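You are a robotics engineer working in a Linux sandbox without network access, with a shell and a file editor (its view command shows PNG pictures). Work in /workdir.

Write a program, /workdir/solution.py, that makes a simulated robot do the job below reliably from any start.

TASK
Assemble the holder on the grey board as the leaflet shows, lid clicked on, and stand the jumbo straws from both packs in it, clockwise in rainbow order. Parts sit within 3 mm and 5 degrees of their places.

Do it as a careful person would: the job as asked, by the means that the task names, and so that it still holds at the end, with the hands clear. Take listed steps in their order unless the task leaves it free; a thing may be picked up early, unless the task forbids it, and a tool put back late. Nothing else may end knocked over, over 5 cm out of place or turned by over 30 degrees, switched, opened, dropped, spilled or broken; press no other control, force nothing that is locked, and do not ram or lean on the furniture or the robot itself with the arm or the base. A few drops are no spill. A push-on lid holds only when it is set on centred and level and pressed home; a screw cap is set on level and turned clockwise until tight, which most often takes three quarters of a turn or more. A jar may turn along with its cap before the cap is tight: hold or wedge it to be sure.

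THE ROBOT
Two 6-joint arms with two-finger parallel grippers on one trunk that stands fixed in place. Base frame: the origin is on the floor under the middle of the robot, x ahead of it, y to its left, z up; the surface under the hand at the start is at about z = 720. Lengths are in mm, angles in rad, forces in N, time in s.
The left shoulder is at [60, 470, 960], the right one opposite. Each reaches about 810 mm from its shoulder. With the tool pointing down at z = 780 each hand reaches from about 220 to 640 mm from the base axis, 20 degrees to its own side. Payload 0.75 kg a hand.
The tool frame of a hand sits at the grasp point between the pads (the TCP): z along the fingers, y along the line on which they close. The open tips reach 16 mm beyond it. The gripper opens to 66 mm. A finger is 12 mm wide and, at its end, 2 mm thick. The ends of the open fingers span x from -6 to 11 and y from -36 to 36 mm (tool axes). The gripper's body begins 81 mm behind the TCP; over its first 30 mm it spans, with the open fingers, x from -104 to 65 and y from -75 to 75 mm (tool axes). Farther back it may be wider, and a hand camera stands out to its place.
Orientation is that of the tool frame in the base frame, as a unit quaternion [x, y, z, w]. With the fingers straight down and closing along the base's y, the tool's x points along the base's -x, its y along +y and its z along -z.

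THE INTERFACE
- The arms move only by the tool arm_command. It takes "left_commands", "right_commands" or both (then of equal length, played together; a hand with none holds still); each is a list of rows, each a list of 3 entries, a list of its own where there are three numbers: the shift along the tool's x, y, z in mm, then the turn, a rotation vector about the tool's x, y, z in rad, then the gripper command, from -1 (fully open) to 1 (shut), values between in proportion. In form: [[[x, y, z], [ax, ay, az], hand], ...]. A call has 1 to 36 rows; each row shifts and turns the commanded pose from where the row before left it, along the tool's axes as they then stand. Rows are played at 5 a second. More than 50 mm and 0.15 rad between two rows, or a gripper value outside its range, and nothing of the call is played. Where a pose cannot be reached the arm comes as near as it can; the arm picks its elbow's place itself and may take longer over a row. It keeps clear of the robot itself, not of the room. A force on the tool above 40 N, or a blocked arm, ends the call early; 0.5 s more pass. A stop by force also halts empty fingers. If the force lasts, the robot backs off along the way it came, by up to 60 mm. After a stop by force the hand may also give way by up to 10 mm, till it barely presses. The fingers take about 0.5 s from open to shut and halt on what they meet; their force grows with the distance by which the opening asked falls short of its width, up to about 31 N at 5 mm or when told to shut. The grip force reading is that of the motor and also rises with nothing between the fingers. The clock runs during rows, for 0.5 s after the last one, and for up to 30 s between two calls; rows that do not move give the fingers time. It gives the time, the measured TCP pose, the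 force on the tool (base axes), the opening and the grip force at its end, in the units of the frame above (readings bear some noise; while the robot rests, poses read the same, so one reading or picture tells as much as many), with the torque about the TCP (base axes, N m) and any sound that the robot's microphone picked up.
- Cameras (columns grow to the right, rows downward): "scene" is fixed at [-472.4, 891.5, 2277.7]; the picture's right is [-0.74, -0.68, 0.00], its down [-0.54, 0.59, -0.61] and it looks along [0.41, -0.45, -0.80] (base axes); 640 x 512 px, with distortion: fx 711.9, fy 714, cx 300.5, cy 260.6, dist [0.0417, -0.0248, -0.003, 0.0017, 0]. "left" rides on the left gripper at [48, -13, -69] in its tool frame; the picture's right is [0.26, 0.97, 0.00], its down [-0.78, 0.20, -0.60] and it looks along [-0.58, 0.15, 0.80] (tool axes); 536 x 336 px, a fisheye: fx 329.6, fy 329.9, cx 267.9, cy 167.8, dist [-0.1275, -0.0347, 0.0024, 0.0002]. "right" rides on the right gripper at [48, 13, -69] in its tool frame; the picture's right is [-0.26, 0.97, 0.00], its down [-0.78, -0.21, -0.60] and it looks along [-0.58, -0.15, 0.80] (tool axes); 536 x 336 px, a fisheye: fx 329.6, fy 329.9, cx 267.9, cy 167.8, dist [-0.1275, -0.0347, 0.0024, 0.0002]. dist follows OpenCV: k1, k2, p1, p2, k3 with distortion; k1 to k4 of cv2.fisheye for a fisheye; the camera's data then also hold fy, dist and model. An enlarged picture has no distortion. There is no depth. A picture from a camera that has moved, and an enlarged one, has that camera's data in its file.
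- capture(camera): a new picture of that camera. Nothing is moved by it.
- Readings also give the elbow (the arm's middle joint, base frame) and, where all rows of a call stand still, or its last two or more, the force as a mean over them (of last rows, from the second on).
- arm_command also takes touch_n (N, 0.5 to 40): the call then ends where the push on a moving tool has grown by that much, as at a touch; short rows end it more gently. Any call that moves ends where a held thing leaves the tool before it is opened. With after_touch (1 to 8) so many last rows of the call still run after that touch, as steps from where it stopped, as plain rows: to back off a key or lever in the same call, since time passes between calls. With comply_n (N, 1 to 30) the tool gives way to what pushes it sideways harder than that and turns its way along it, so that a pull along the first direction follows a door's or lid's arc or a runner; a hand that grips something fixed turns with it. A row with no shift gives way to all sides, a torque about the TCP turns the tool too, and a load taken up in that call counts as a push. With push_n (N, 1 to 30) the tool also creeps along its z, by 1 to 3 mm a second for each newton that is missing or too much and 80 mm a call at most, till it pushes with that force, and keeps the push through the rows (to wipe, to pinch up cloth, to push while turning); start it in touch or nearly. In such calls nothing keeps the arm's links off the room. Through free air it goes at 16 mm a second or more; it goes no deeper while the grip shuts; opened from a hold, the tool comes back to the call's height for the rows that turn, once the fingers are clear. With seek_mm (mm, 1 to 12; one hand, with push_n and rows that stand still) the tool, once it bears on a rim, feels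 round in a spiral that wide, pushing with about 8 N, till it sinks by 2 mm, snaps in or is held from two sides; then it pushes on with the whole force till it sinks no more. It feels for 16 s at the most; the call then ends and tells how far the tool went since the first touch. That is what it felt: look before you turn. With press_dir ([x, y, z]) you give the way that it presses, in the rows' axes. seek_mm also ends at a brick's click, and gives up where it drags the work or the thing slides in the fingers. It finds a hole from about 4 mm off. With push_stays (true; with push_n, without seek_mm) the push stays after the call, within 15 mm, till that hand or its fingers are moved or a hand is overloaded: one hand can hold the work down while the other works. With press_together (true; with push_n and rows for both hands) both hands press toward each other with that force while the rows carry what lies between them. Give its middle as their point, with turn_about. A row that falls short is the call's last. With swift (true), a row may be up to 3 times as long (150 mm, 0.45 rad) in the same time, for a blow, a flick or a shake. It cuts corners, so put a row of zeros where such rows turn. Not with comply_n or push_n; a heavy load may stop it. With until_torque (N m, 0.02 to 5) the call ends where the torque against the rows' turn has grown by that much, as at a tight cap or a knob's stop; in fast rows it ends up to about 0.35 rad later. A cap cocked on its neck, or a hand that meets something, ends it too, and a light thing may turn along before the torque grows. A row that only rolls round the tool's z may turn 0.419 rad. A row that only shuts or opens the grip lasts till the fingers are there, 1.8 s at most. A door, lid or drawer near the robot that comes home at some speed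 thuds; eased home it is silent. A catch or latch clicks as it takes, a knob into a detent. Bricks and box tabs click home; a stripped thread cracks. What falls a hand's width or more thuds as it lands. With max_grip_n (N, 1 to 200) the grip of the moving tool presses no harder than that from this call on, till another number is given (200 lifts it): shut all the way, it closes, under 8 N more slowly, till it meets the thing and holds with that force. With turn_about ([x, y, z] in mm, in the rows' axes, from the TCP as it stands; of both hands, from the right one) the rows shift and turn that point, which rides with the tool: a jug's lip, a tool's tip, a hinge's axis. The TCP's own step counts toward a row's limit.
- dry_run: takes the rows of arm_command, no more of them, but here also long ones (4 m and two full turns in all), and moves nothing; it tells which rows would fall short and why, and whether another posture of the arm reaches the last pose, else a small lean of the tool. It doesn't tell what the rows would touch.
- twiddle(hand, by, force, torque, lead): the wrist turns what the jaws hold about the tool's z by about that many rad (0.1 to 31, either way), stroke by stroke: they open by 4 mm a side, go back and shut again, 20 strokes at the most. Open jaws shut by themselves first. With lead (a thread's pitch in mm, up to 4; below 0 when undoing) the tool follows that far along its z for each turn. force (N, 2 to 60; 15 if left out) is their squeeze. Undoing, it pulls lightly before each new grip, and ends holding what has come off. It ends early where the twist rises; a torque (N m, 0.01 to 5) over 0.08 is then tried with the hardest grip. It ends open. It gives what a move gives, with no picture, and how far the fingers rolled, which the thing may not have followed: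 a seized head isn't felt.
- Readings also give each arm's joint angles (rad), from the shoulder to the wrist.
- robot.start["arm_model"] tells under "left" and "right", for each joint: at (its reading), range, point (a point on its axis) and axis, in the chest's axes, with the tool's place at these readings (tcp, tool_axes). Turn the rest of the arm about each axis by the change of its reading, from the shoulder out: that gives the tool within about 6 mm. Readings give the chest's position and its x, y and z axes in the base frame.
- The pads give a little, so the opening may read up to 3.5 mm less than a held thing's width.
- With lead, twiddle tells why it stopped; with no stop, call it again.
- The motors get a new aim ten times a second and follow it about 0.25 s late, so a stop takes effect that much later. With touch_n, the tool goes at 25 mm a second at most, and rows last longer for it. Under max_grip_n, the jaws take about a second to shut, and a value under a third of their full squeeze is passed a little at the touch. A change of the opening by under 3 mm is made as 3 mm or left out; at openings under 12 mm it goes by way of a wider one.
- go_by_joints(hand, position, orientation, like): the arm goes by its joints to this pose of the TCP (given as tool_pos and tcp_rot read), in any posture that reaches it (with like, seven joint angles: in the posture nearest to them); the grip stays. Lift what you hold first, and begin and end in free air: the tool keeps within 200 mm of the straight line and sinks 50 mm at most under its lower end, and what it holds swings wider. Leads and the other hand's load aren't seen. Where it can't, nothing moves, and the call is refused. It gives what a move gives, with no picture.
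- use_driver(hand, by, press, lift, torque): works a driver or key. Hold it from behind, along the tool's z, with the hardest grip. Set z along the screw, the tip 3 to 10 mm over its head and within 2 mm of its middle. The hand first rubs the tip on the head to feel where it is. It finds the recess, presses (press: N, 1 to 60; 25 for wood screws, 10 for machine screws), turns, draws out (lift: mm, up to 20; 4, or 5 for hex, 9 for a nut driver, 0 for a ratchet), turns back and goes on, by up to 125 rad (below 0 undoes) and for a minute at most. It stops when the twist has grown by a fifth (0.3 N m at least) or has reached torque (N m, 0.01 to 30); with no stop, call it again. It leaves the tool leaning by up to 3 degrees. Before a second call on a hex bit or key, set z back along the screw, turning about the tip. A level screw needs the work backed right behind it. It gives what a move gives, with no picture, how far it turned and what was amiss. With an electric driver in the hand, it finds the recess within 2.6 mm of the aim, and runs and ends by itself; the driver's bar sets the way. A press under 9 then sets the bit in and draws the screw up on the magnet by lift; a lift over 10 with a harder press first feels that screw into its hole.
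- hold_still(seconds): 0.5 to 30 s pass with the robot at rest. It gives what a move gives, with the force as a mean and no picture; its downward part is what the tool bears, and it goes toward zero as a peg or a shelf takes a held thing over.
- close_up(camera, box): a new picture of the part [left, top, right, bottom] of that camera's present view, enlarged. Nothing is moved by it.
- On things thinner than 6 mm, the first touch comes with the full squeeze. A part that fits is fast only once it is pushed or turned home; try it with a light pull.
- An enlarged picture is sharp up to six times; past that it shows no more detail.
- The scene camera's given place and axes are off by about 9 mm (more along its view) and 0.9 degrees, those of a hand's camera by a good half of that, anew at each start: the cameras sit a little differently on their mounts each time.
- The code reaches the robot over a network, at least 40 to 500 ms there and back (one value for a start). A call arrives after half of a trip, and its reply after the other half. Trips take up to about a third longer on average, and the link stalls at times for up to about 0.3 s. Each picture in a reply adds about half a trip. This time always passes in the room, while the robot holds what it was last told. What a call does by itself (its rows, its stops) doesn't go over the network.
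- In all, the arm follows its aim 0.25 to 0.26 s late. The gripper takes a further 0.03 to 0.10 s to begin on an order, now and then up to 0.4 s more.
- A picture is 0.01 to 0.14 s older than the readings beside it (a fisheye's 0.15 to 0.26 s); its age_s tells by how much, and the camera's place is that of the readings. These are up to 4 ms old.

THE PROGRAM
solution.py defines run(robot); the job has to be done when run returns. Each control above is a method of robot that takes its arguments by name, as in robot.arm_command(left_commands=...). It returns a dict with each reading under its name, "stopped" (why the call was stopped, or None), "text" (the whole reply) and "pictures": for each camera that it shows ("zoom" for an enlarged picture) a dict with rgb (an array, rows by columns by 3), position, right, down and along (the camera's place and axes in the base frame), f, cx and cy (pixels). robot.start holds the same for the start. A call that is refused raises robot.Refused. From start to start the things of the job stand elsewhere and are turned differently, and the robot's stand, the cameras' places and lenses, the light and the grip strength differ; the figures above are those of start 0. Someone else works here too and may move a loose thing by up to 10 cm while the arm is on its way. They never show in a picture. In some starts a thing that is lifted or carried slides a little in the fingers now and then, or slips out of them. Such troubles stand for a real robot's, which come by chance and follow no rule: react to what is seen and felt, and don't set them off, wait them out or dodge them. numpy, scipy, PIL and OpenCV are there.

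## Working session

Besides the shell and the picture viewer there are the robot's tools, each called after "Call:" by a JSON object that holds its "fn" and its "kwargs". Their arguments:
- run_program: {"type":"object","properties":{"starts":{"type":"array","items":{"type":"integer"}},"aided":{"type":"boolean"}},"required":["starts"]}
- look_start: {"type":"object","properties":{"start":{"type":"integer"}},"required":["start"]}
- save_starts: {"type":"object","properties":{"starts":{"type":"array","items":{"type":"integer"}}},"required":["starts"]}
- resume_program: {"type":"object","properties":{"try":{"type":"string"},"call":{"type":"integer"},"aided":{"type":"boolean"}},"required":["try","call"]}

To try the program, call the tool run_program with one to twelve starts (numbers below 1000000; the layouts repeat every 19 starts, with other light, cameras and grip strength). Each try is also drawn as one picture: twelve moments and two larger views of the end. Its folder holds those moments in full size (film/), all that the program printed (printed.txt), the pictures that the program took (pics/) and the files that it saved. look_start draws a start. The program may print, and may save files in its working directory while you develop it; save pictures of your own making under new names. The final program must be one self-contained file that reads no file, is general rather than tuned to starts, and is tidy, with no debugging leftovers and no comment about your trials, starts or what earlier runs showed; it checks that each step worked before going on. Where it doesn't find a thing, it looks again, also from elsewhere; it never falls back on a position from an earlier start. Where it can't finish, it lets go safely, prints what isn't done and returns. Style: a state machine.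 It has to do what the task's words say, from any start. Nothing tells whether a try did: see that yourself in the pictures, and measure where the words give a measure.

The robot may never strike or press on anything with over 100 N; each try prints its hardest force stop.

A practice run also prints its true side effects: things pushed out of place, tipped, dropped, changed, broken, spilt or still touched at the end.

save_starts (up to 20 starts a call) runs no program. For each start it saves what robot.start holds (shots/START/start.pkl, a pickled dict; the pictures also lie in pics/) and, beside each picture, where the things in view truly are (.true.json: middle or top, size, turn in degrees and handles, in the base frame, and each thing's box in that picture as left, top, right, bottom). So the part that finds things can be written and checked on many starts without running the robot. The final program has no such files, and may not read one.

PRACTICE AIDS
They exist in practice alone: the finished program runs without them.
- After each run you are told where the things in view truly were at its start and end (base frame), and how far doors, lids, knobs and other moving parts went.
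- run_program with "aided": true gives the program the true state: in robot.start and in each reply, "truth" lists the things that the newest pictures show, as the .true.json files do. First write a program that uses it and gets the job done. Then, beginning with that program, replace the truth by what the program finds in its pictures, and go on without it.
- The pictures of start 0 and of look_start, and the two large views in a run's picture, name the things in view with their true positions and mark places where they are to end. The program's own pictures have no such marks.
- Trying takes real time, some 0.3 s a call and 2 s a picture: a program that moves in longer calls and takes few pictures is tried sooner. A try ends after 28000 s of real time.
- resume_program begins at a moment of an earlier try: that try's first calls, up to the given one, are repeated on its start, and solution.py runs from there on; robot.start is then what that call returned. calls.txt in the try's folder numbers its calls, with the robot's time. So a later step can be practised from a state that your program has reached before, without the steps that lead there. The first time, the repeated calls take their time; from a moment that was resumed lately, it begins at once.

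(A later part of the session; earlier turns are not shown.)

View /workdir/v/m.png

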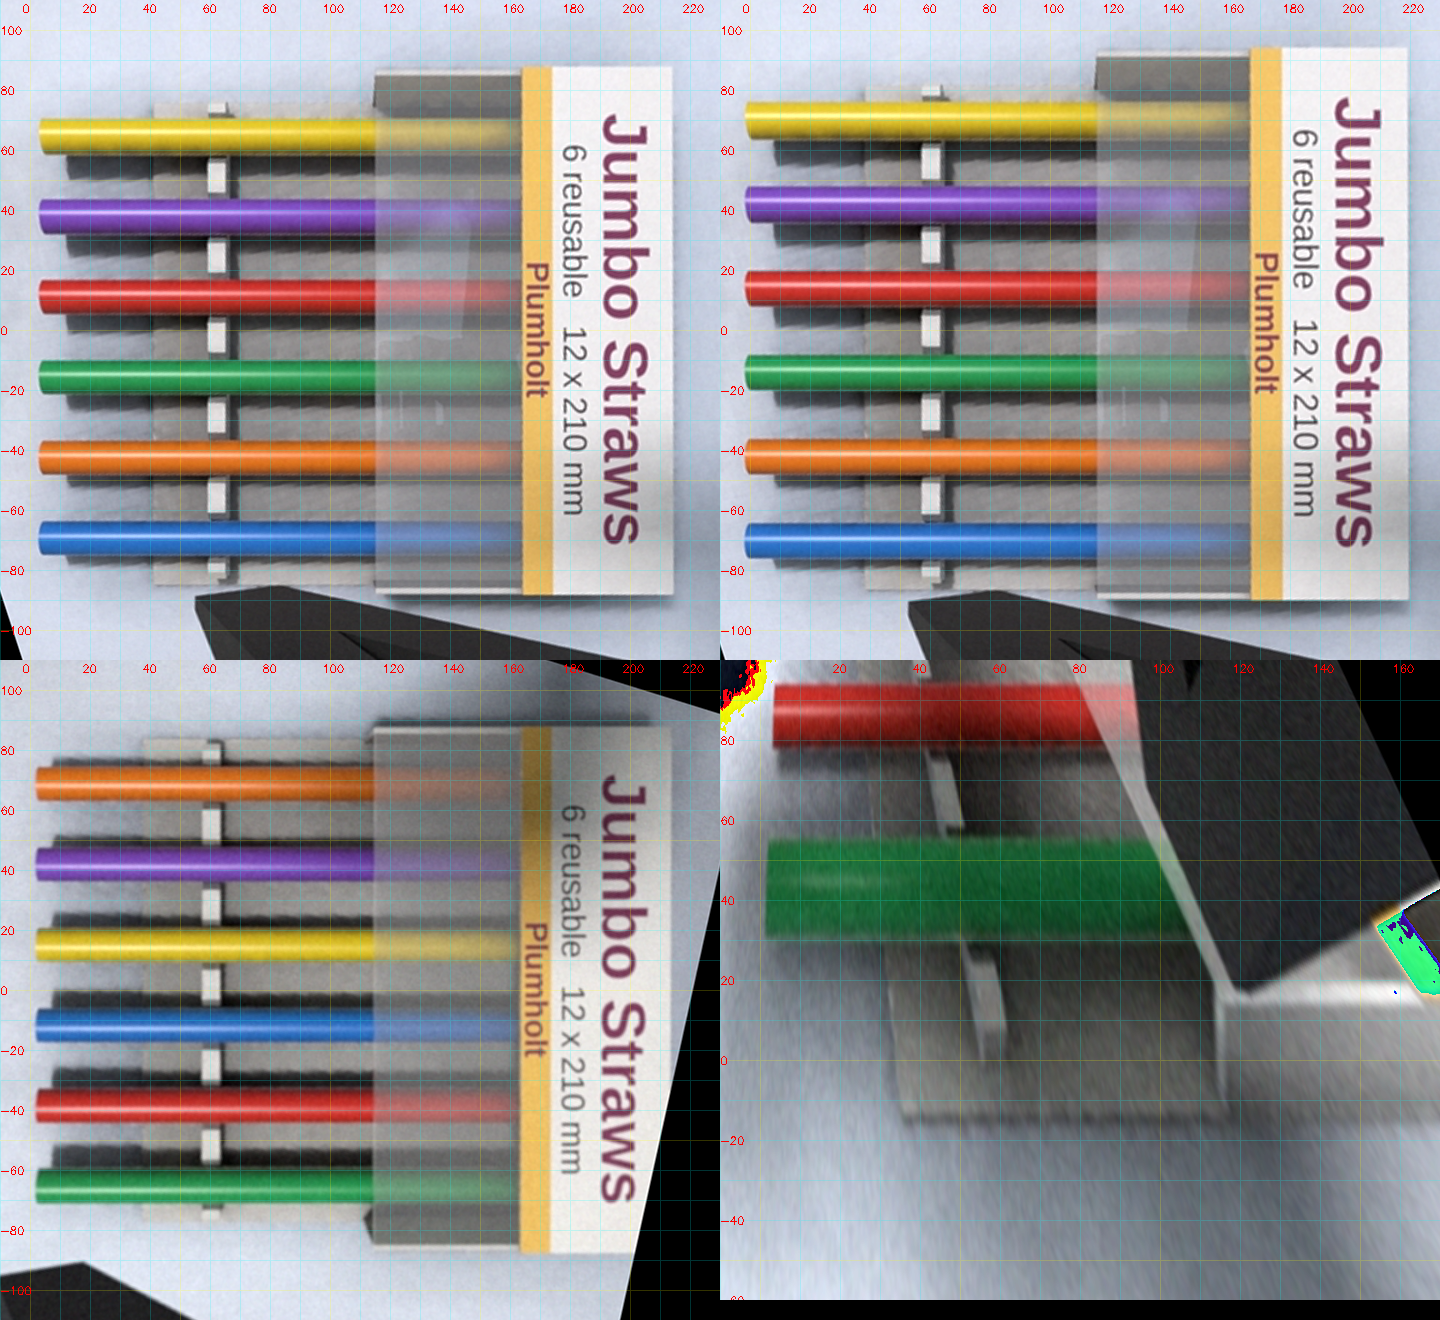

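View /workdir/v/m2.png

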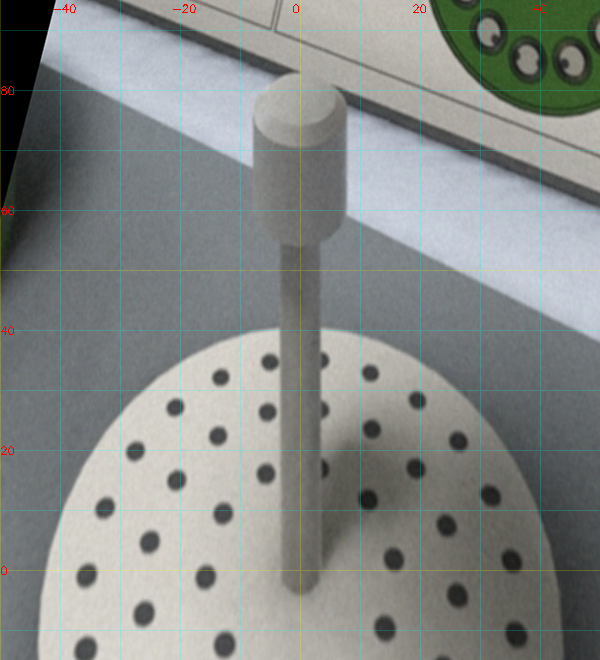

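```bash
cd /workdir; ls -la . src exp runs; cat src/a_geom.py
```

```text
.:
total 60
drwxr-xr-x  9 agent agent  4096 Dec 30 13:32 .
drwxr-xr-x 22 root  root   4096 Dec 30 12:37 ..
drwxr-xr-x  2 agent agent  4096 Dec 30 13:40 exp
-rw-r--r--  1 agent agent   979 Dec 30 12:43 mont.py
drwxr-xr-x  2 agent agent  4096 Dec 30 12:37 pics
-rw-r--r--  1 agent agent  1373 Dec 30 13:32 plot.py
drwxr-xr-x 19 agent agent  4096 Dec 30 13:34 runs
drwxr-xr-x 21 agent agent  4096 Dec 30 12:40 shots
-rw-r--r--  1 agent agent 14151 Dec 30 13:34 solution.py
drwxr-xr-x  2 agent agent  4096 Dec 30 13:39 src
drwxr-xr-x  3 agent agent  4096 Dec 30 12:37 start0
drwxr-xr-x  2 agent agent  4096 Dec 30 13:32 v

exp:
total 132
drwxr-xr-x 2 agent agent  4096 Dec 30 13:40 .
drwxr-xr-x 9 agent agent  4096 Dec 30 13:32 ..
-rw-r--r-- 1 agent agent  1386 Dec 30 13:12 an4.py
-rw-r--r-- 1 agent agent   824 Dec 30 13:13 an4b.py
-rw-r--r-- 1 agent agent  1553 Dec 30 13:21 an4c.py
-rw-r--r-- 1 agent agent   758 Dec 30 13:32 an5.py
-rw-r--r-- 1 agent agent   937 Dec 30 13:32 an5b.py
-rw-r--r-- 1 agent agent  3624 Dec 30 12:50 base.py
-rw-r--r-- 1 agent agent   928 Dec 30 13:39 dev.py
-rw-r--r-- 1 agent agent   744 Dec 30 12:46 e1.py
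-rw-r--r-- 1 agent agent   912 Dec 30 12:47 e2.py
-rw-r--r-- 1 agent agent   782 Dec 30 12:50 e3.py
-rw-r--r-- 1 agent agent  1836 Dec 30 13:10 e4.py
-rw-r--r-- 1 agent agent  2000 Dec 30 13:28 e5.py
-rw-r--r-- 1 agent agent  2538 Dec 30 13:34 e6.py
-rw-r--r-- 1 agent agent  1271 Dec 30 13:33 fake.py
-rw-r--r-- 1 agent agent  4557 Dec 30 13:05 fitlid0.py
-rw-r--r-- 1 agent agent   843 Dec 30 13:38 hue.py
-rw-r--r-- 1 agent agent  2972 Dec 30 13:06 kin.py
-rw-r--r-- 1 agent agent  1306 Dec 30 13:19 lay.py
-rw-r--r-- 1 agent agent 30484 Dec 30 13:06 poses.pkl
-rw-r--r-- 1 agent agent   606 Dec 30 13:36 r1.py
-rw-r--r-- 1 agent agent  1226 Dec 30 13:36 rect.py
-rw-r--r-- 1 agent agent  1426 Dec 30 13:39 t1.py
-rw-r--r-- 1 agent agent  2305 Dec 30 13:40 t2.py

runs:
total 76
drwxr-xr-x 19 agent agent 4096 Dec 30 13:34 .
drwxr-xr-x  9 agent agent 4096 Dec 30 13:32 ..
drwxr-xr-x  4 agent agent 4096 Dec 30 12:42 002_start10
drwxr-xr-x  3 agent agent 4096 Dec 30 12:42 003_start10
drwxr-xr-x  4 agent agent 4096 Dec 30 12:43 004_start4
drwxr-xr-x  4 agent agent 4096 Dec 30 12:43 004_start7
drwxr-xr-x  4 agent agent 4096 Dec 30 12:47 005_start10
drwxr-xr-x  4 agent agent 4096 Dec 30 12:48 006_start5
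drwxr-xr-x  4 agent agent 4096 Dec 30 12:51 007_start0
drwxr-xr-x  4 agent agent 4096 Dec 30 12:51 007_start5
drwxr-xr-x  4 agent agent 4096 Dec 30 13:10 008_start13
drwxr-xr-x  4 agent agent 4096 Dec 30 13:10 008_start2
drwxr-xr-x  4 agent agent 4096 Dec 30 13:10 008_start4
drwxr-xr-x  4 agent agent 4096 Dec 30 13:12 009_start13
drwxr-xr-x  4 agent agent 4096 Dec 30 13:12 009_start2
drwxr-xr-x  4 agent agent 4096 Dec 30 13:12 009_start4
drwxr-xr-x  4 agent agent 4096 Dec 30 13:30 010_start13
drwxr-xr-x  4 agent agent 4096 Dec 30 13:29 010_start2
drwxr-xr-x  4 agent agent 4096 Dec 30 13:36 011_start7

src:
total 40
drwxr-xr-x 2 agent agent  4096 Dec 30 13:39 .
drwxr-xr-x 9 agent agent  4096 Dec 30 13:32 ..
-rw-r--r-- 1 agent agent  5031 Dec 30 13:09 a_geom.py
-rw-r--r-- 1 agent agent  6582 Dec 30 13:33 b_arm.py
-rw-r--r-- 1 agent agent 10541 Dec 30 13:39 c_vision.py
-rw-r--r-- 1 agent agent  2581 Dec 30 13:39 d_things.py
import cv2
import numpy as np
from scipy.optimize import least_squares
from scipy.spatial.transform import Rotation

# ---------------------------------------------------------------- geometry
# Poses are 4 x 4 matrices, lengths mm, angles rad. Most helpers take batches.

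UP = np.array([0.0, 0.0, 1.0])


def unit(v):
    v = np.asarray(v, float)
    return v / np.maximum(np.linalg.norm(v, axis=-1, keepdims=True), 1e-12)


def wrap(angle, period=2 * np.pi):
    return (angle + period / 2) % period - period / 2


def level(heading):
    """The horizontal unit vector with this heading."""
    return np.stack([np.cos(heading), np.sin(heading), np.zeros_like(heading, float)], -1)


def heading_of(v):
    return np.arctan2(v[..., 1], v[..., 0])


def spin(axis, angle):
    """Rotation about the coordinate axis 0, 1 or 2."""
    angle = np.asarray(angle, float)
    i, j = (axis + 1) % 3, (axis + 2) % 3
    R = np.zeros(angle.shape + (3, 3))
    R[..., axis, axis] = 1
    R[..., i, i] = R[..., j, j] = np.cos(angle)
    R[..., j, i] = np.sin(angle)
    R[..., i, j] = -R[..., j, i]
    return R


def exp_rot(v):
    return Rotation.from_rotvec(np.array(v, float)).as_matrix()


def log_rot(R):
    return Rotation.from_matrix(np.array(R, float)).as_rotvec()


def pose(R=None, p=(0.0, 0.0, 0.0)):
    R, p = np.eye(3) if R is None else np.asarray(R), np.asarray(p, float)
    T = np.zeros(np.broadcast_shapes(R.shape[:-2], p.shape[:-1]) + (4, 4))
    T[..., :3, :3], T[..., :3, 3], T[..., 3, 3] = R, p, 1
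    return T


def invert(T):
    Rt = np.swapaxes(T[..., :3, :3], -1, -2)
    return pose(Rt, -(Rt @ T[..., :3, 3:])[..., 0])


def apply(T, points):
    return np.asarray(points, float) @ np.swapaxes(T[..., :3, :3], -1, -2) + (
        T[:3, 3] if T.ndim == 2 else T[..., None, :3, 3])


def twist(x):
    """The pose with rotation vector x[:3] and shift x[3:]."""
    x = np.asarray(x, float)
    return pose(exp_rot(x[..., :3]), x[..., 3:])


def untwist(T):
    return np.concatenate([log_rot(T[..., :3, :3]), T[..., :3, 3]], -1)


def shifted(T, d):
    return pose(T[:3, :3], T[:3, 3] + d)


def upright(x, y, z, yaw=0.0):
    return pose(spin(2, yaw), [x, y, z])


def tool_axes(heading, tilt):
    """Fingers down with the tool's -x toward heading, then swung up that way by tilt."""
    return spin(2, heading) @ spin(1, np.pi - np.asarray(tilt))


def blend(A, B, step=12.0, turn=0.06):
    """Poses from A (left out) to B along a straight line."""
    w, d = log_rot(A[:3, :3].T @ B[:3, :3]), B[:3, 3] - A[:3, 3]
    n = max(1, int(np.ceil(max(np.linalg.norm(d) / step, np.linalg.norm(w) / turn))))
    s = np.arange(1, n + 1)[:, None] / n
    return pose(A[:3, :3] @ exp_rot(s * w), A[:3, 3] + s * d)


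# -------------------------------------------------------------- kinematics

ELBOW = np.array([59.5, 0.0, 300.0])
FOREARM, HAND = 300.0, 200.0
JOINT_AXES = (2, 1, 1, 2, 1, 2)
LINKS = np.array([[0, 0, 0], ELBOW, [0, 0, FOREARM], [0, 0, 0], [0, 0, 0], [0, 0, HAND]])
JOINT_LOW = np.array([-3.05, -1.81, 0.03, -3.05, -1.83, -3.05])
JOINT_HIGH = np.array([3.05, 1.22, 3.10, 3.05, 2.19, 3.05])


def chain(shoulder, q):
    """Tool pose, joint axes and joint places for joint angles q."""
    q = np.asarray(q, float)
    R, p = np.eye(3), shoulder + np.zeros(q.shape[:-1] + (3,))
    axes, places = [], []
    for k, axis in enumerate(JOINT_AXES):
        R = R @ spin(axis, q[..., k])
        axes.append(R[..., axis])
        places.append(p)
        p = p + R @ LINKS[k]
    return pose(R, p), np.stack(axes, -2), np.stack(places, -2)


def solve_joints(shoulder, T):
    """Elbow-up joint angles for tool pose T; NaN where it is out of reach."""
    R = T[..., :3, :3]
    w = T[..., :3, 3] - HAND * R[..., 2] - shoulder
    upper, out = np.linalg.norm(ELBOW), np.hypot(w[..., 0], w[..., 1])
    cosine = (out ** 2 + w[..., 2] ** 2 - upper ** 2 - FOREARM ** 2) / (2 * upper * FOREARM)
    bend = np.arccos(np.where(np.abs(cosine) < 1, cosine, np.nan))
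    crank = np.arctan2(ELBOW[0], ELBOW[2])
    q1, q3 = heading_of(w), bend + crank
    q2 = np.arctan2(out, w[..., 2]) - crank - np.arctan2(
        FOREARM * np.sin(bend), upper + FOREARM * np.cos(bend))
    M = np.swapaxes(spin(2, q1) @ spin(1, q2 + q3), -1, -2) @ R
    q5 = np.arctan2(np.hypot(M[..., 0, 2], M[..., 1, 2]), M[..., 2, 2])
    return np.stack([q1, q2, q3, np.arctan2(M[..., 1, 2], M[..., 0, 2]), q5,
                     np.arctan2(M[..., 2, 1], -M[..., 2, 0])], -1)


def gravity_load(q):
    """The arm's own weight as a torque on each joint, in N m (approximate masses)."""
    T, axes, places = chain(np.zeros(3), q)
    elbow, wrist = places[..., 2, :], places[..., 3, :]
    load = np.zeros(np.shape(q))
    for kg, centre, joints in ((0.9, elbow / 2, 2), (0.9, (elbow + wrist) / 2, 3),
                               (1.1, 0.6 * wrist + 0.4 * T[..., :3, 3], 6)):
        torque = np.cross(centre[..., None, :] - places, -9.81e-3 * kg * UP)
        load[..., :joints] += (torque * axes).sum(-1)[..., :joints]
    return load
```

```bash
cd /workdir; cat src/b_arm.py
```

```text
# -------------------------------------------------------------------- arms

FULL_OPENING = 66.0
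# An arm's reading errors: joint offsets, give per N m of load, camera turn and camera shift.
ERROR_SPREAD = np.array([0.02, 0.02, 0.02, 0.04, 0.04, 0.04] + [4e-4, 6e-4, 6e-4, 3e-3, 3e-3, 1e-4]
                        + [0.007] * 3 + [4.0] * 3)
# How far a joint trails its command: per N m of load, and to either side by friction.
SAG = np.array([0, 1.7, 0.9, 10, 10, 0]) * 1e-3
DRAG = np.array([1.5, 1.0, 5.0, 1.5, 1.5, 0]) * 1e-3
DRAG_PER_LOAD = np.array([0, 1.25, 0, 0, 0, 0]) * 1e-3


class Setback(Exception):
    """A step did not work out."""


def camera_pose(picture):
    u, _, vt = np.linalg.svd(np.array([picture["right"], picture["down"], picture["along"]]).T)
    return pose(u @ vt, picture["position"])


class Arm:
    """One arm: true poses from its readings, and moves that allow for sag and friction."""

    def __init__(self, robot, side):
        start = robot.start
        self.robot, self.side, self.sign = robot, side, 1 if side == "left" else -1
        self.shoulder = np.add(start["arm_model"][side]["point"][1], start["chest position"])
        self.errors = np.zeros(len(ERROR_SPREAD))
        self.read(start)
        self.lens = start["pictures"][side]
        self.mount = invert(chain(self.shoulder, self.q)[0]) @ camera_pose(self.lens)
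        self.aim, self.lean, self.in_step = self.q.copy(), np.zeros(6), False
        self.jaws = -1.0
        self.load = None

    def read(self, reply):
        turn = Rotation.from_quat(reply[self.side + "_tcp_rot"]).as_matrix()
        self.q = solve_joints(self.shoulder, pose(turn, reply[self.side + "_tool_pos"]))
        self.opening, self.reply = reply[self.side + "_opening"], reply

    def tool(self, q=None, errors=None):
        """The true tool pose at the joint readings q (by default the present ones)."""
        q, e = self.q if q is None else q, self.errors if errors is None else errors
        return chain(self.shoulder, q + e[..., :6] + e[..., 6:12] * gravity_load(q))[0]

    def eye(self, errors=None):
        """The camera's true pose in the tool frame."""
        return self.mount @ twist((self.errors if errors is None else errors)[..., 12:])

    def joints_for(self, T):
        """The joint readings at which the tool truly is at T; NaN where it cannot be."""
        q = solve_joints(self.shoulder, T)
        q = q - self.errors[:6] - self.errors[6:12] * gravity_load(q)
        fits = ((q > JOINT_LOW + 0.08) & (q < JOINT_HIGH - 0.08)).all(-1)
        return np.where((fits & (q[..., 2] > 0.5) & (q[..., 4] > 0.25))[..., None], q, np.nan)

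    @staticmethod
    def lag(q, lean):
        load = gravity_load(q)
        return lean * (DRAG + DRAG_PER_LOAD * np.abs(load)) - SAG * load

    def send(self, rows, **options):
        for first in range(0, len(rows), 36):
            reply = self.robot.arm_command(
                **{self.side + "_commands": rows[first:first + 36]}, **options)
            self.read(reply)
            if reply["stopped"]:
                self.lean, self.in_step = np.zeros(6), False
                self.aim = self.q + self.lag(self.q, self.lean)
                raise Setback(f"the {self.side} arm stopped: {reply['stopped']}")

    def rows_to(self, aims, pace):
        """Rows through these commanded joint angles, at most pace mm each."""
        rows, last = [], chain(self.shoulder, self.aim)[0]
        for T in chain(self.shoulder, np.asarray(aims))[0]:
            for step in blend(last, T, pace, 0.14):
                x = untwist(invert(last) @ step)
                rows.append([x[3:].tolist(), x[:3].tolist(), self.jaws])
                last = step
        self.aim = np.array(aims[-1])
        return rows

    def follow(self, path, pace=45.0, **options):
        """Go through joint readings; small steps build on the lag that is there now."""
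        if not np.isfinite(path).all():
            raise Setback(f"a pose is out of the {self.side} arm's reach")
        spare = self.aim - self.q - self.lag(self.q, self.lean)
        aims, last = [], self.q
        for q in path:
            self.lean = np.clip(self.lean + (q - last) / 0.002, -1, 1)
            spare = spare * np.exp(-np.abs(q - last).max() / 0.3)
            aims.append(q + self.lag(q, self.lean) + spare)
            last = q
        self.send(self.rows_to(aims, pace), **options)

    def line(self, T, pace=10.0, **options):
        """Move the tool to T along a straight line."""
        self.follow(self.joints_for(blend(self.tool(), T, pace)), **options)

    def settle(self, target, point=(0, 0, 0), within=(0.6, 0.6, 0.6), tries=8):
        """Shift the tool until one of its points is at target; True if it got there."""
        for _ in range(tries):
            T = self.tool()
            miss = target - apply(T, point)
            if (np.abs(miss) < within).all():
                return True
            self.line(shifted(T, np.where(np.abs(miss) > np.divide(within, 2), miss, 0)))
        return bool((np.abs(target - apply(self.tool(), point)) < within).all())

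    def take_up_aim(self):
        """Give an absolute command, so that the pose which rows build on is known exactly."""
        T = chain(self.shoulder, self.aim)[0]
        self.read(self.robot.go_by_joints(
            hand=self.side, position=T[:3, 3].tolist(),
            orientation=Rotation.from_matrix(T[:3, :3]).as_quat().tolist()))
        self.in_step = True

    def set_jaws(self, width, rows=3, **options):
        self.jaws = 1 - 2 * width / FULL_OPENING
        self.send([[[0, 0, 0], [0, 0, 0], self.jaws]] * rows, **options)

    def look(self, points, margin=8):
        """An enlarged picture of the part of the hand camera's view that holds these points."""
        X = apply(invert(self.tool() @ self.eye()), points)
        off_axis = np.minimum(np.arctan2(np.hypot(X[:, 0], X[:, 1]), X[:, 2]), 1.0)
        radius = off_axis * np.polyval([*self.lens["dist"][::-1], 1], off_axis ** 2)
        pixels = unit(X[:, :2]) * (self.lens["f"] * radius)[:, None] + [self.lens["cx"], self.lens["cy"]]
        size = np.array(self.lens["rgb"].shape[1::-1])
        low, high = np.clip(pixels.min(0) - margin, 0, size), np.clip(pixels.max(0) + margin, 0, size)
        side = int(np.clip((high - low).max(), 80, size[1]))
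        corner = np.clip((low + high - side) / 2, 0, size - side).astype(int)
        reply = self.robot.close_up(camera=self.side, box=[*corner.tolist(), *(corner + side).tolist()])
        return View(self, reply["pictures"]["zoom"])
```

```bash
cd /workdir; cat src/c_vision.py; cat src/d_things.py
```

```text
# ------------------------------------------------------------------ vision
# A model gives, for an eye in the thing's own frame, a list of edges (points, tangents,
# channel). The channel's value is higher on the left of the tangent, as the eye sees it.

# Hue in degrees, and how far off it a pixel may be.
HUES = {"red": (1, 17), "orange": (23, 17), "yellow": (52, 22), "green": (143, 28),
        "blue": (216, 28), "purple": (265, 30), "holder": (105, 75), "amber": (40, 35)}


class View:
    """A hand camera's enlarged picture and the pose it was taken from."""

    def __init__(self, arm, picture):
        self.arm, self.f, self.centre = arm, picture["f"], np.array([picture["cx"], picture["cy"]])
        self.q = solve_joints(arm.shoulder, camera_pose(picture) @ invert(arm.mount))
        self.cam = arm.tool(self.q) @ arm.eye()
        rgb = cv2.GaussianBlur(picture["rgb"].astype(np.float32), (0, 0), 1.0)
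        self.rgb = rgb / (cv2.GaussianBlur(rgb.mean(2), (0, 0), 10)[..., None] + 15)
        self.free, self.channels = self.past_fingers(), {}

    def past_fingers(self):
        """The pixels that the camera's own fingers leave free."""
        height, width = self.rgb.shape[:2]
        u, v = np.meshgrid(np.linspace(0, width, 90), np.linspace(0, height, 90))
        eye = self.arm.eye()
        rays = np.dstack([(np.dstack([u, v]) - self.centre) / self.f, np.ones_like(u)]) @ eye[:3, :3].T
        blocked = np.zeros(u.shape, bool)
        for z in np.linspace(-50, 18, 18):
            p = eye[:3, 3] + rays * ((z - eye[2, 3]) / np.maximum(rays[..., 2:], 0.05))
            taper, out = 0.39 * (18 - z), np.abs(p[..., 1]) - self.arm.opening / 2
            blocked |= (np.abs(p[..., 0]) < 7 + taper) & (out > -1.5) & (out < 4 + taper)
        free = cv2.resize((~blocked).astype(np.float32), (width, height)) > 0.9
        return np.pad(free[3:-3, 3:-3], 3).astype(np.float32)

    def channel(self, name):
        """Brightness, or how much there is of a colour; a leading minus turns it over."""
        if name.startswith("-"):
            return -self.channel(name[1:])
        if name not in self.channels:
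            if name == "light":
                self.channels[name] = self.rgb.mean(2)
            else:
                r, g, b = self.rgb.transpose(2, 0, 1)
                hue, width = np.radians(HUES[name])
                chroma = (r - (g + b) / 2 + 0.866j * (g - b)) * np.exp(-1j * hue)
                off = np.maximum(np.abs(chroma.imag) - 0.4 * np.tan(width) * chroma.real, 0)
                self.channels[name] = np.clip(
                    chroma.real - off / (0.6 * np.tan(width)), 0, None).astype(np.float32)
        return self.channels[name]

    def pixels(self, X):
        """Pixels of points given in the camera's frame."""
        return X[..., :2] * (self.f / np.maximum(X[..., 2:], 1.0)) + self.centre

    def values(self, image, pixels):
        return cv2.remap(image, pixels.astype(np.float32).reshape(len(pixels), -1, 2), None,
                         cv2.INTER_LINEAR).reshape(pixels.shape[:-1])


def hidden(points, eye, cylinders):
    """Which points the cylinders (pose, radius, length along z) hide from the eye."""
    out = np.zeros(len(points), bool)
    for T, radius, length in cylinders:
        p = apply(invert(T), points)
        d = apply(invert(T), eye) - p
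        ends = np.sort((np.array([0.0, length]) - p[:, 2:]) / np.where(d[:, 2:] == 0, 1e-9, d[:, 2:]))
        first, last = np.maximum(ends[:, 0], 0), np.minimum(ends[:, 1], 1)
        s = np.clip(-(p * d)[:, :2].sum(1) / ((d[:, :2] ** 2).sum(1) + 1e-9), first, last)
        out |= (first < last) & (np.linalg.norm((p + s[:, None] * d)[:, :2], axis=1) < radius)
    return out


def circle(radius, z, count, centres=((0, 0),)):
    """Points, outward normals and tangents of circles about the z axis or other centres."""
    out = level(np.arange(count) * 2 * np.pi / count)
    points = np.concatenate([out * radius + [x, y, z] for x, y in centres])
    out = np.tile(out, (len(centres), 1))
    return points, out, np.cross(UP, out)


def ring(radius, count, turn=0.0):
    return radius * level(turn + np.arange(count) * 2 * np.pi / count)[:, :2]


def stroke(a, b, count, channel):
    s = (np.arange(count)[:, None] + 0.5) / count
    return (1 - s) * a + s * b, np.tile(unit(np.subtract(b, a)), (count, 1)), channel


def rim(eye, radius, z, top, count, channel):
    """The arc of a cylinder's top or bottom end that belongs to its silhouette."""
    points, out, along = circle(radius, z, count)
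    sight = unit(eye - points)
    keep = (sight * out).sum(1) * (1 if (eye[2] > z) == top else -1) < 0.05
    return points[keep], along[keep] * np.sign(eye[2] - z), channel


def flanks(eye, radius, low, high, count, channel):
    """The two straight sides of a cylinder's silhouette."""
    span = np.hypot(eye[0], eye[1])
    if span < 1.2 * radius:
        return []
    right, left = radius * level(heading_of(eye) + np.array([1, -1]) * np.arccos(radius / span))
    return [stroke(right + low * UP, right + high * UP, count, channel),
            stroke(left + high * UP, left + low * UP, count, channel)]


def without(edges, eye, cylinders):
    seen = [~hidden(points, eye, cylinders) for points, _, _ in edges]
    return [(p[keep], t[keep], channel) for (p, t, channel), keep in zip(edges, seen)]


def sweep(view, model, start, reach, step, turns=(0.0,), gap=2.5):
    """Slide and turn a model over the level plane. Gives the best pose and its score (0 to 1)."""
    grid = np.arange(-(reach // step), reach // step + 1) * step
    shifts = np.array([[x, y, 0] for x in grid for y in grid])
    blur = 0.4 * step * view.f / np.linalg.norm(start[:3, 3] - view.cam[:3, 3])
    images, best = {}, (start, 0.0)
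    for turn in turns:
        T = pose(spin(2, turn) @ start[:3, :3], start[:3, 3])
        eye, total, seen, count = apply(invert(T), view.cam[:3, 3]), 0.0, 0.0, 0
        for points, tangents, channel in model(eye):
            if channel not in images:
                images[channel] = cv2.GaussianBlur(view.channel(channel), (0, 0), blur)
            points, tangents = points[::3], tangents[::3]
            if len(points):
                out = gap * unit(np.cross(tangents, eye - points))
                inner, outer = (view.pixels(apply(invert(view.cam) @ T, points + s * out)
                                            + (shifts @ view.cam[:3, :3])[:, None]) for s in (-1, 1))
                free = view.values(view.free, inner) * view.values(view.free, outer)
                drop = view.values(images[channel], inner) - view.values(images[channel], outer)
                total += (free * np.tanh(drop / 0.2)).sum(1)
                seen, count = seen + free.sum(1), count + len(points)
        score = total / np.maximum(seen, 0.7 * count)
        if score.max() > best[1]:
            best = shifted(T, shifts[score.argmax()]), score.max()
    return best


def match_edges(view, model, T, cylinders, reach):
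    """Look for each visible edge point within reach mm of where the pose T puts it.

    Gives, for each edge, the offsets found in pixels and their slopes by the pose's twist,
    and the number of points that should have been seen."""
    M, found, expected = invert(view.cam) @ T, [], 0
    for points, tangents, channel in model(invert(M)[:3, 3]):
        X = apply(M, points)
        keep = (X[:, 2] > 20) & ~hidden(apply(T, points), view.cam[:3, 3], cylinders)
        if keep.any():
            keep &= view.values(view.free, view.pixels(X)) > 0.99
        if not keep.any():
            continue
        points, X, expected = points[keep], X[keep], expected + keep.sum()
        normal = unit(np.cross(X, tangents[keep] @ M[:3, :3].T)[:, :2])
        half = np.ceil(max(reach * view.f / X[:, 2].mean(), 2.0))
        s = np.arange(-half - 1.5, half + 2, 0.5)
        profile = view.values(view.channel(channel), view.pixels(X)[:, None] + normal[:, None] * s[:, None])
        drop, s = profile[:, :-4] - profile[:, 4:], s[2:-2]
        peak = (drop[:, 1:-1] >= drop[:, :-2]) & (drop[:, 1:-1] > drop[:, 2:]) & (drop[:, 1:-1] > 0.035)
        k = 1 + (peak * drop[:, 1:-1] * np.exp(-(s[1:-1] / half) ** 2)).argmax(1)
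        a, b, c = (drop[np.arange(len(k)), k + i] for i in (-1, 0, 1))
        offset = s[k] + 0.25 * (c - a) / np.maximum(2 * b - a - c, 1e-6)
        slope = np.c_[normal, -(normal * X[:, :2]).sum(1) / X[:, 2]] * view.f / X[:, 2:] @ M[:3, :3]
        good = peak.any(1)
        found.append((offset[good], np.c_[np.cross(points, slope), slope][good], half))
    return found, expected


class Fit:
    """A model's pose fitted to its edges in some views, starting from a guess.

    spread: how far the guess may be off, as a twist in the thing's frame. share: the part of
    the visible edge points that were found. weight: the pictures' information on the twist."""

    def __init__(self, views, model, guess, spread, cylinders=(), reach=4.0):
        self.T, prior = guess, np.diag(np.asarray(spread, float) ** -2)
        for scale in (1, 1, 0.7, 0.5, 0.3, 0.2, 0.1, 0.05):
            matches = [match_edges(v, model, self.T, cylinders, reach * scale) for v in views]
            edges = [edge for found, _ in matches for edge in found]
            self.expected, self.count = sum(n for _, n in matches), 0
            self.weight = np.zeros((6, 6))
            if edges:
                self.improve(edges, prior, untwist(invert(guess) @ self.T))
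        self.share = self.count / max(self.expected, 1)

    def improve(self, edges, prior, gone):
        """One robust step. Each edge may also seem a little wider or narrower than it is."""
        sizes = [len(offset) for offset, _, _ in edges]
        offset = np.concatenate([edge[0] for edge in edges])
        J = np.c_[np.concatenate([edge[1] for edge in edges]), np.repeat(np.eye(len(edges)), sizes, 0)]
        scale, x = np.repeat([edge[2] for edge in edges], sizes), np.zeros(J.shape[1])
        for shrink in (1.0, 0.6, 0.4, 0.3, 0.3):
            w = 1 / (1 + ((offset - J @ x) / (shrink * scale)) ** 2) ** 2 / (0.3 * scale) ** 2
            H, g = J.T @ (w[:, None] * J), J.T @ (w * offset)
            H[6:, 6:] += np.eye(len(edges)) / 0.6 ** 2
            self.weight = H[:6, :6] - H[:6, 6:] @ np.linalg.solve(H[6:, 6:], H[6:, :6])
            H[:6, :6] += prior
            g[:6] -= prior @ gone
            x = np.linalg.solve(H, g)
        self.T = self.T @ twist(x[:6])
        self.count = int((np.abs(offset - J @ x) < 1.2).sum())


# -------------------------------------------------------------- the things
# Round things have z along their axis. The cup's origin is in its rim, the lid's in its top
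# face, the insert's in its disc's top, a straw's at the end that is gripped (z runs to its tip).

TABLE, BOARD = 720.0, 6.0
CUP_HEIGHT, LID_HEIGHT, DISC_HEIGHT = 105.0, 21.0, 8.0
HOLES = ring(36.23, 12)
DOTS = np.concatenate([ring(16.0, 10), ring(26.0, 16), ring(36.0, 22)])
STRAW_LENGTH, STRAW_RADIUS = 210.0, 6.0
FLOWER = (upright(0, 0, 0), 15.5, 18.0)
STEM = ((upright(0, 0, 0), 5.0, 60.0), (upright(0, 0, 59), 9.5, 22.0))


def cup_edges(eye):
    outer, _, along = circle(50.0, 0.0, 90)
    return [(outer, along, "holder"), (outer * 47 / 50, along, "-light")]


def cup_outline(eye):
    points, _, along = circle(48.0, 0.0, 90)
    return [(points, along, "holder")]


def lid_outline(eye):
    """What looks the same however the lid is turned."""
    flower, _, along = circle(13.0, 16.0, 36)
    sides = [rim(eye, 53.5, -2.1, True, 90, "holder"), rim(eye, 53.5, -LID_HEIGHT, False, 90, "holder")]
    return without(sides, eye, [FLOWER]) + [(flower, along, "light"), (flower * [.45, .45, 1.1], along, "yellow")]


def lid_edges(eye):
    bores, out, along = circle(6.71, -1.2, 18, HOLES)
    sight = unit(eye - bores)
    clear = (sight * out).sum(1) < 0.8 * sight[:, 2]
    corners = np.c_[np.stack([ring(12.05, 12), ring(14.27, 12, np.pi / 12)], 1).reshape(24, 2), np.full(24, 16.2)]
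    sides = np.roll(corners, -1, 0) - corners
    away = (np.cross(sides, UP) * (eye - corners)).sum(1) < 0
    flat = [(bores[clear], along[clear], "-holder"), rim(eye, 53.5, -2.13, True, 90, "holder")]
    return without(flat, eye, [FLOWER]) + [((corners + sides / 2)[away], unit(sides)[away], "-holder")]


def disc_outline(eye):
    points, _, along = circle(42.5, 0.0, 90)
    return without([(points, along, "light")], eye, STEM)


def disc_edges(eye):
    points, _, along = circle(1.75, 0.0, 6, DOTS)
    return disc_outline(eye) + without([(points, along, "-light")], eye, STEM)


def straw_model(colour, first=0.0, last=STRAW_LENGTH):
    """The silhouette of a straw between two places along it."""
    def edges(eye):
        ends = [rim(eye, STRAW_RADIUS, z, z > 0, 24, colour) for z in (first, last) if z in (0, STRAW_LENGTH)]
        return ends + flanks(eye, STRAW_RADIUS, first, last, int((last - first) / 3), colour)
    return edges


def lying(x, y, z, heading):
    """A level straw's pose: x up, z toward heading."""
    return pose(spin(2, heading + np.pi) @ spin(1, -np.pi / 2), [x, y, z])
```

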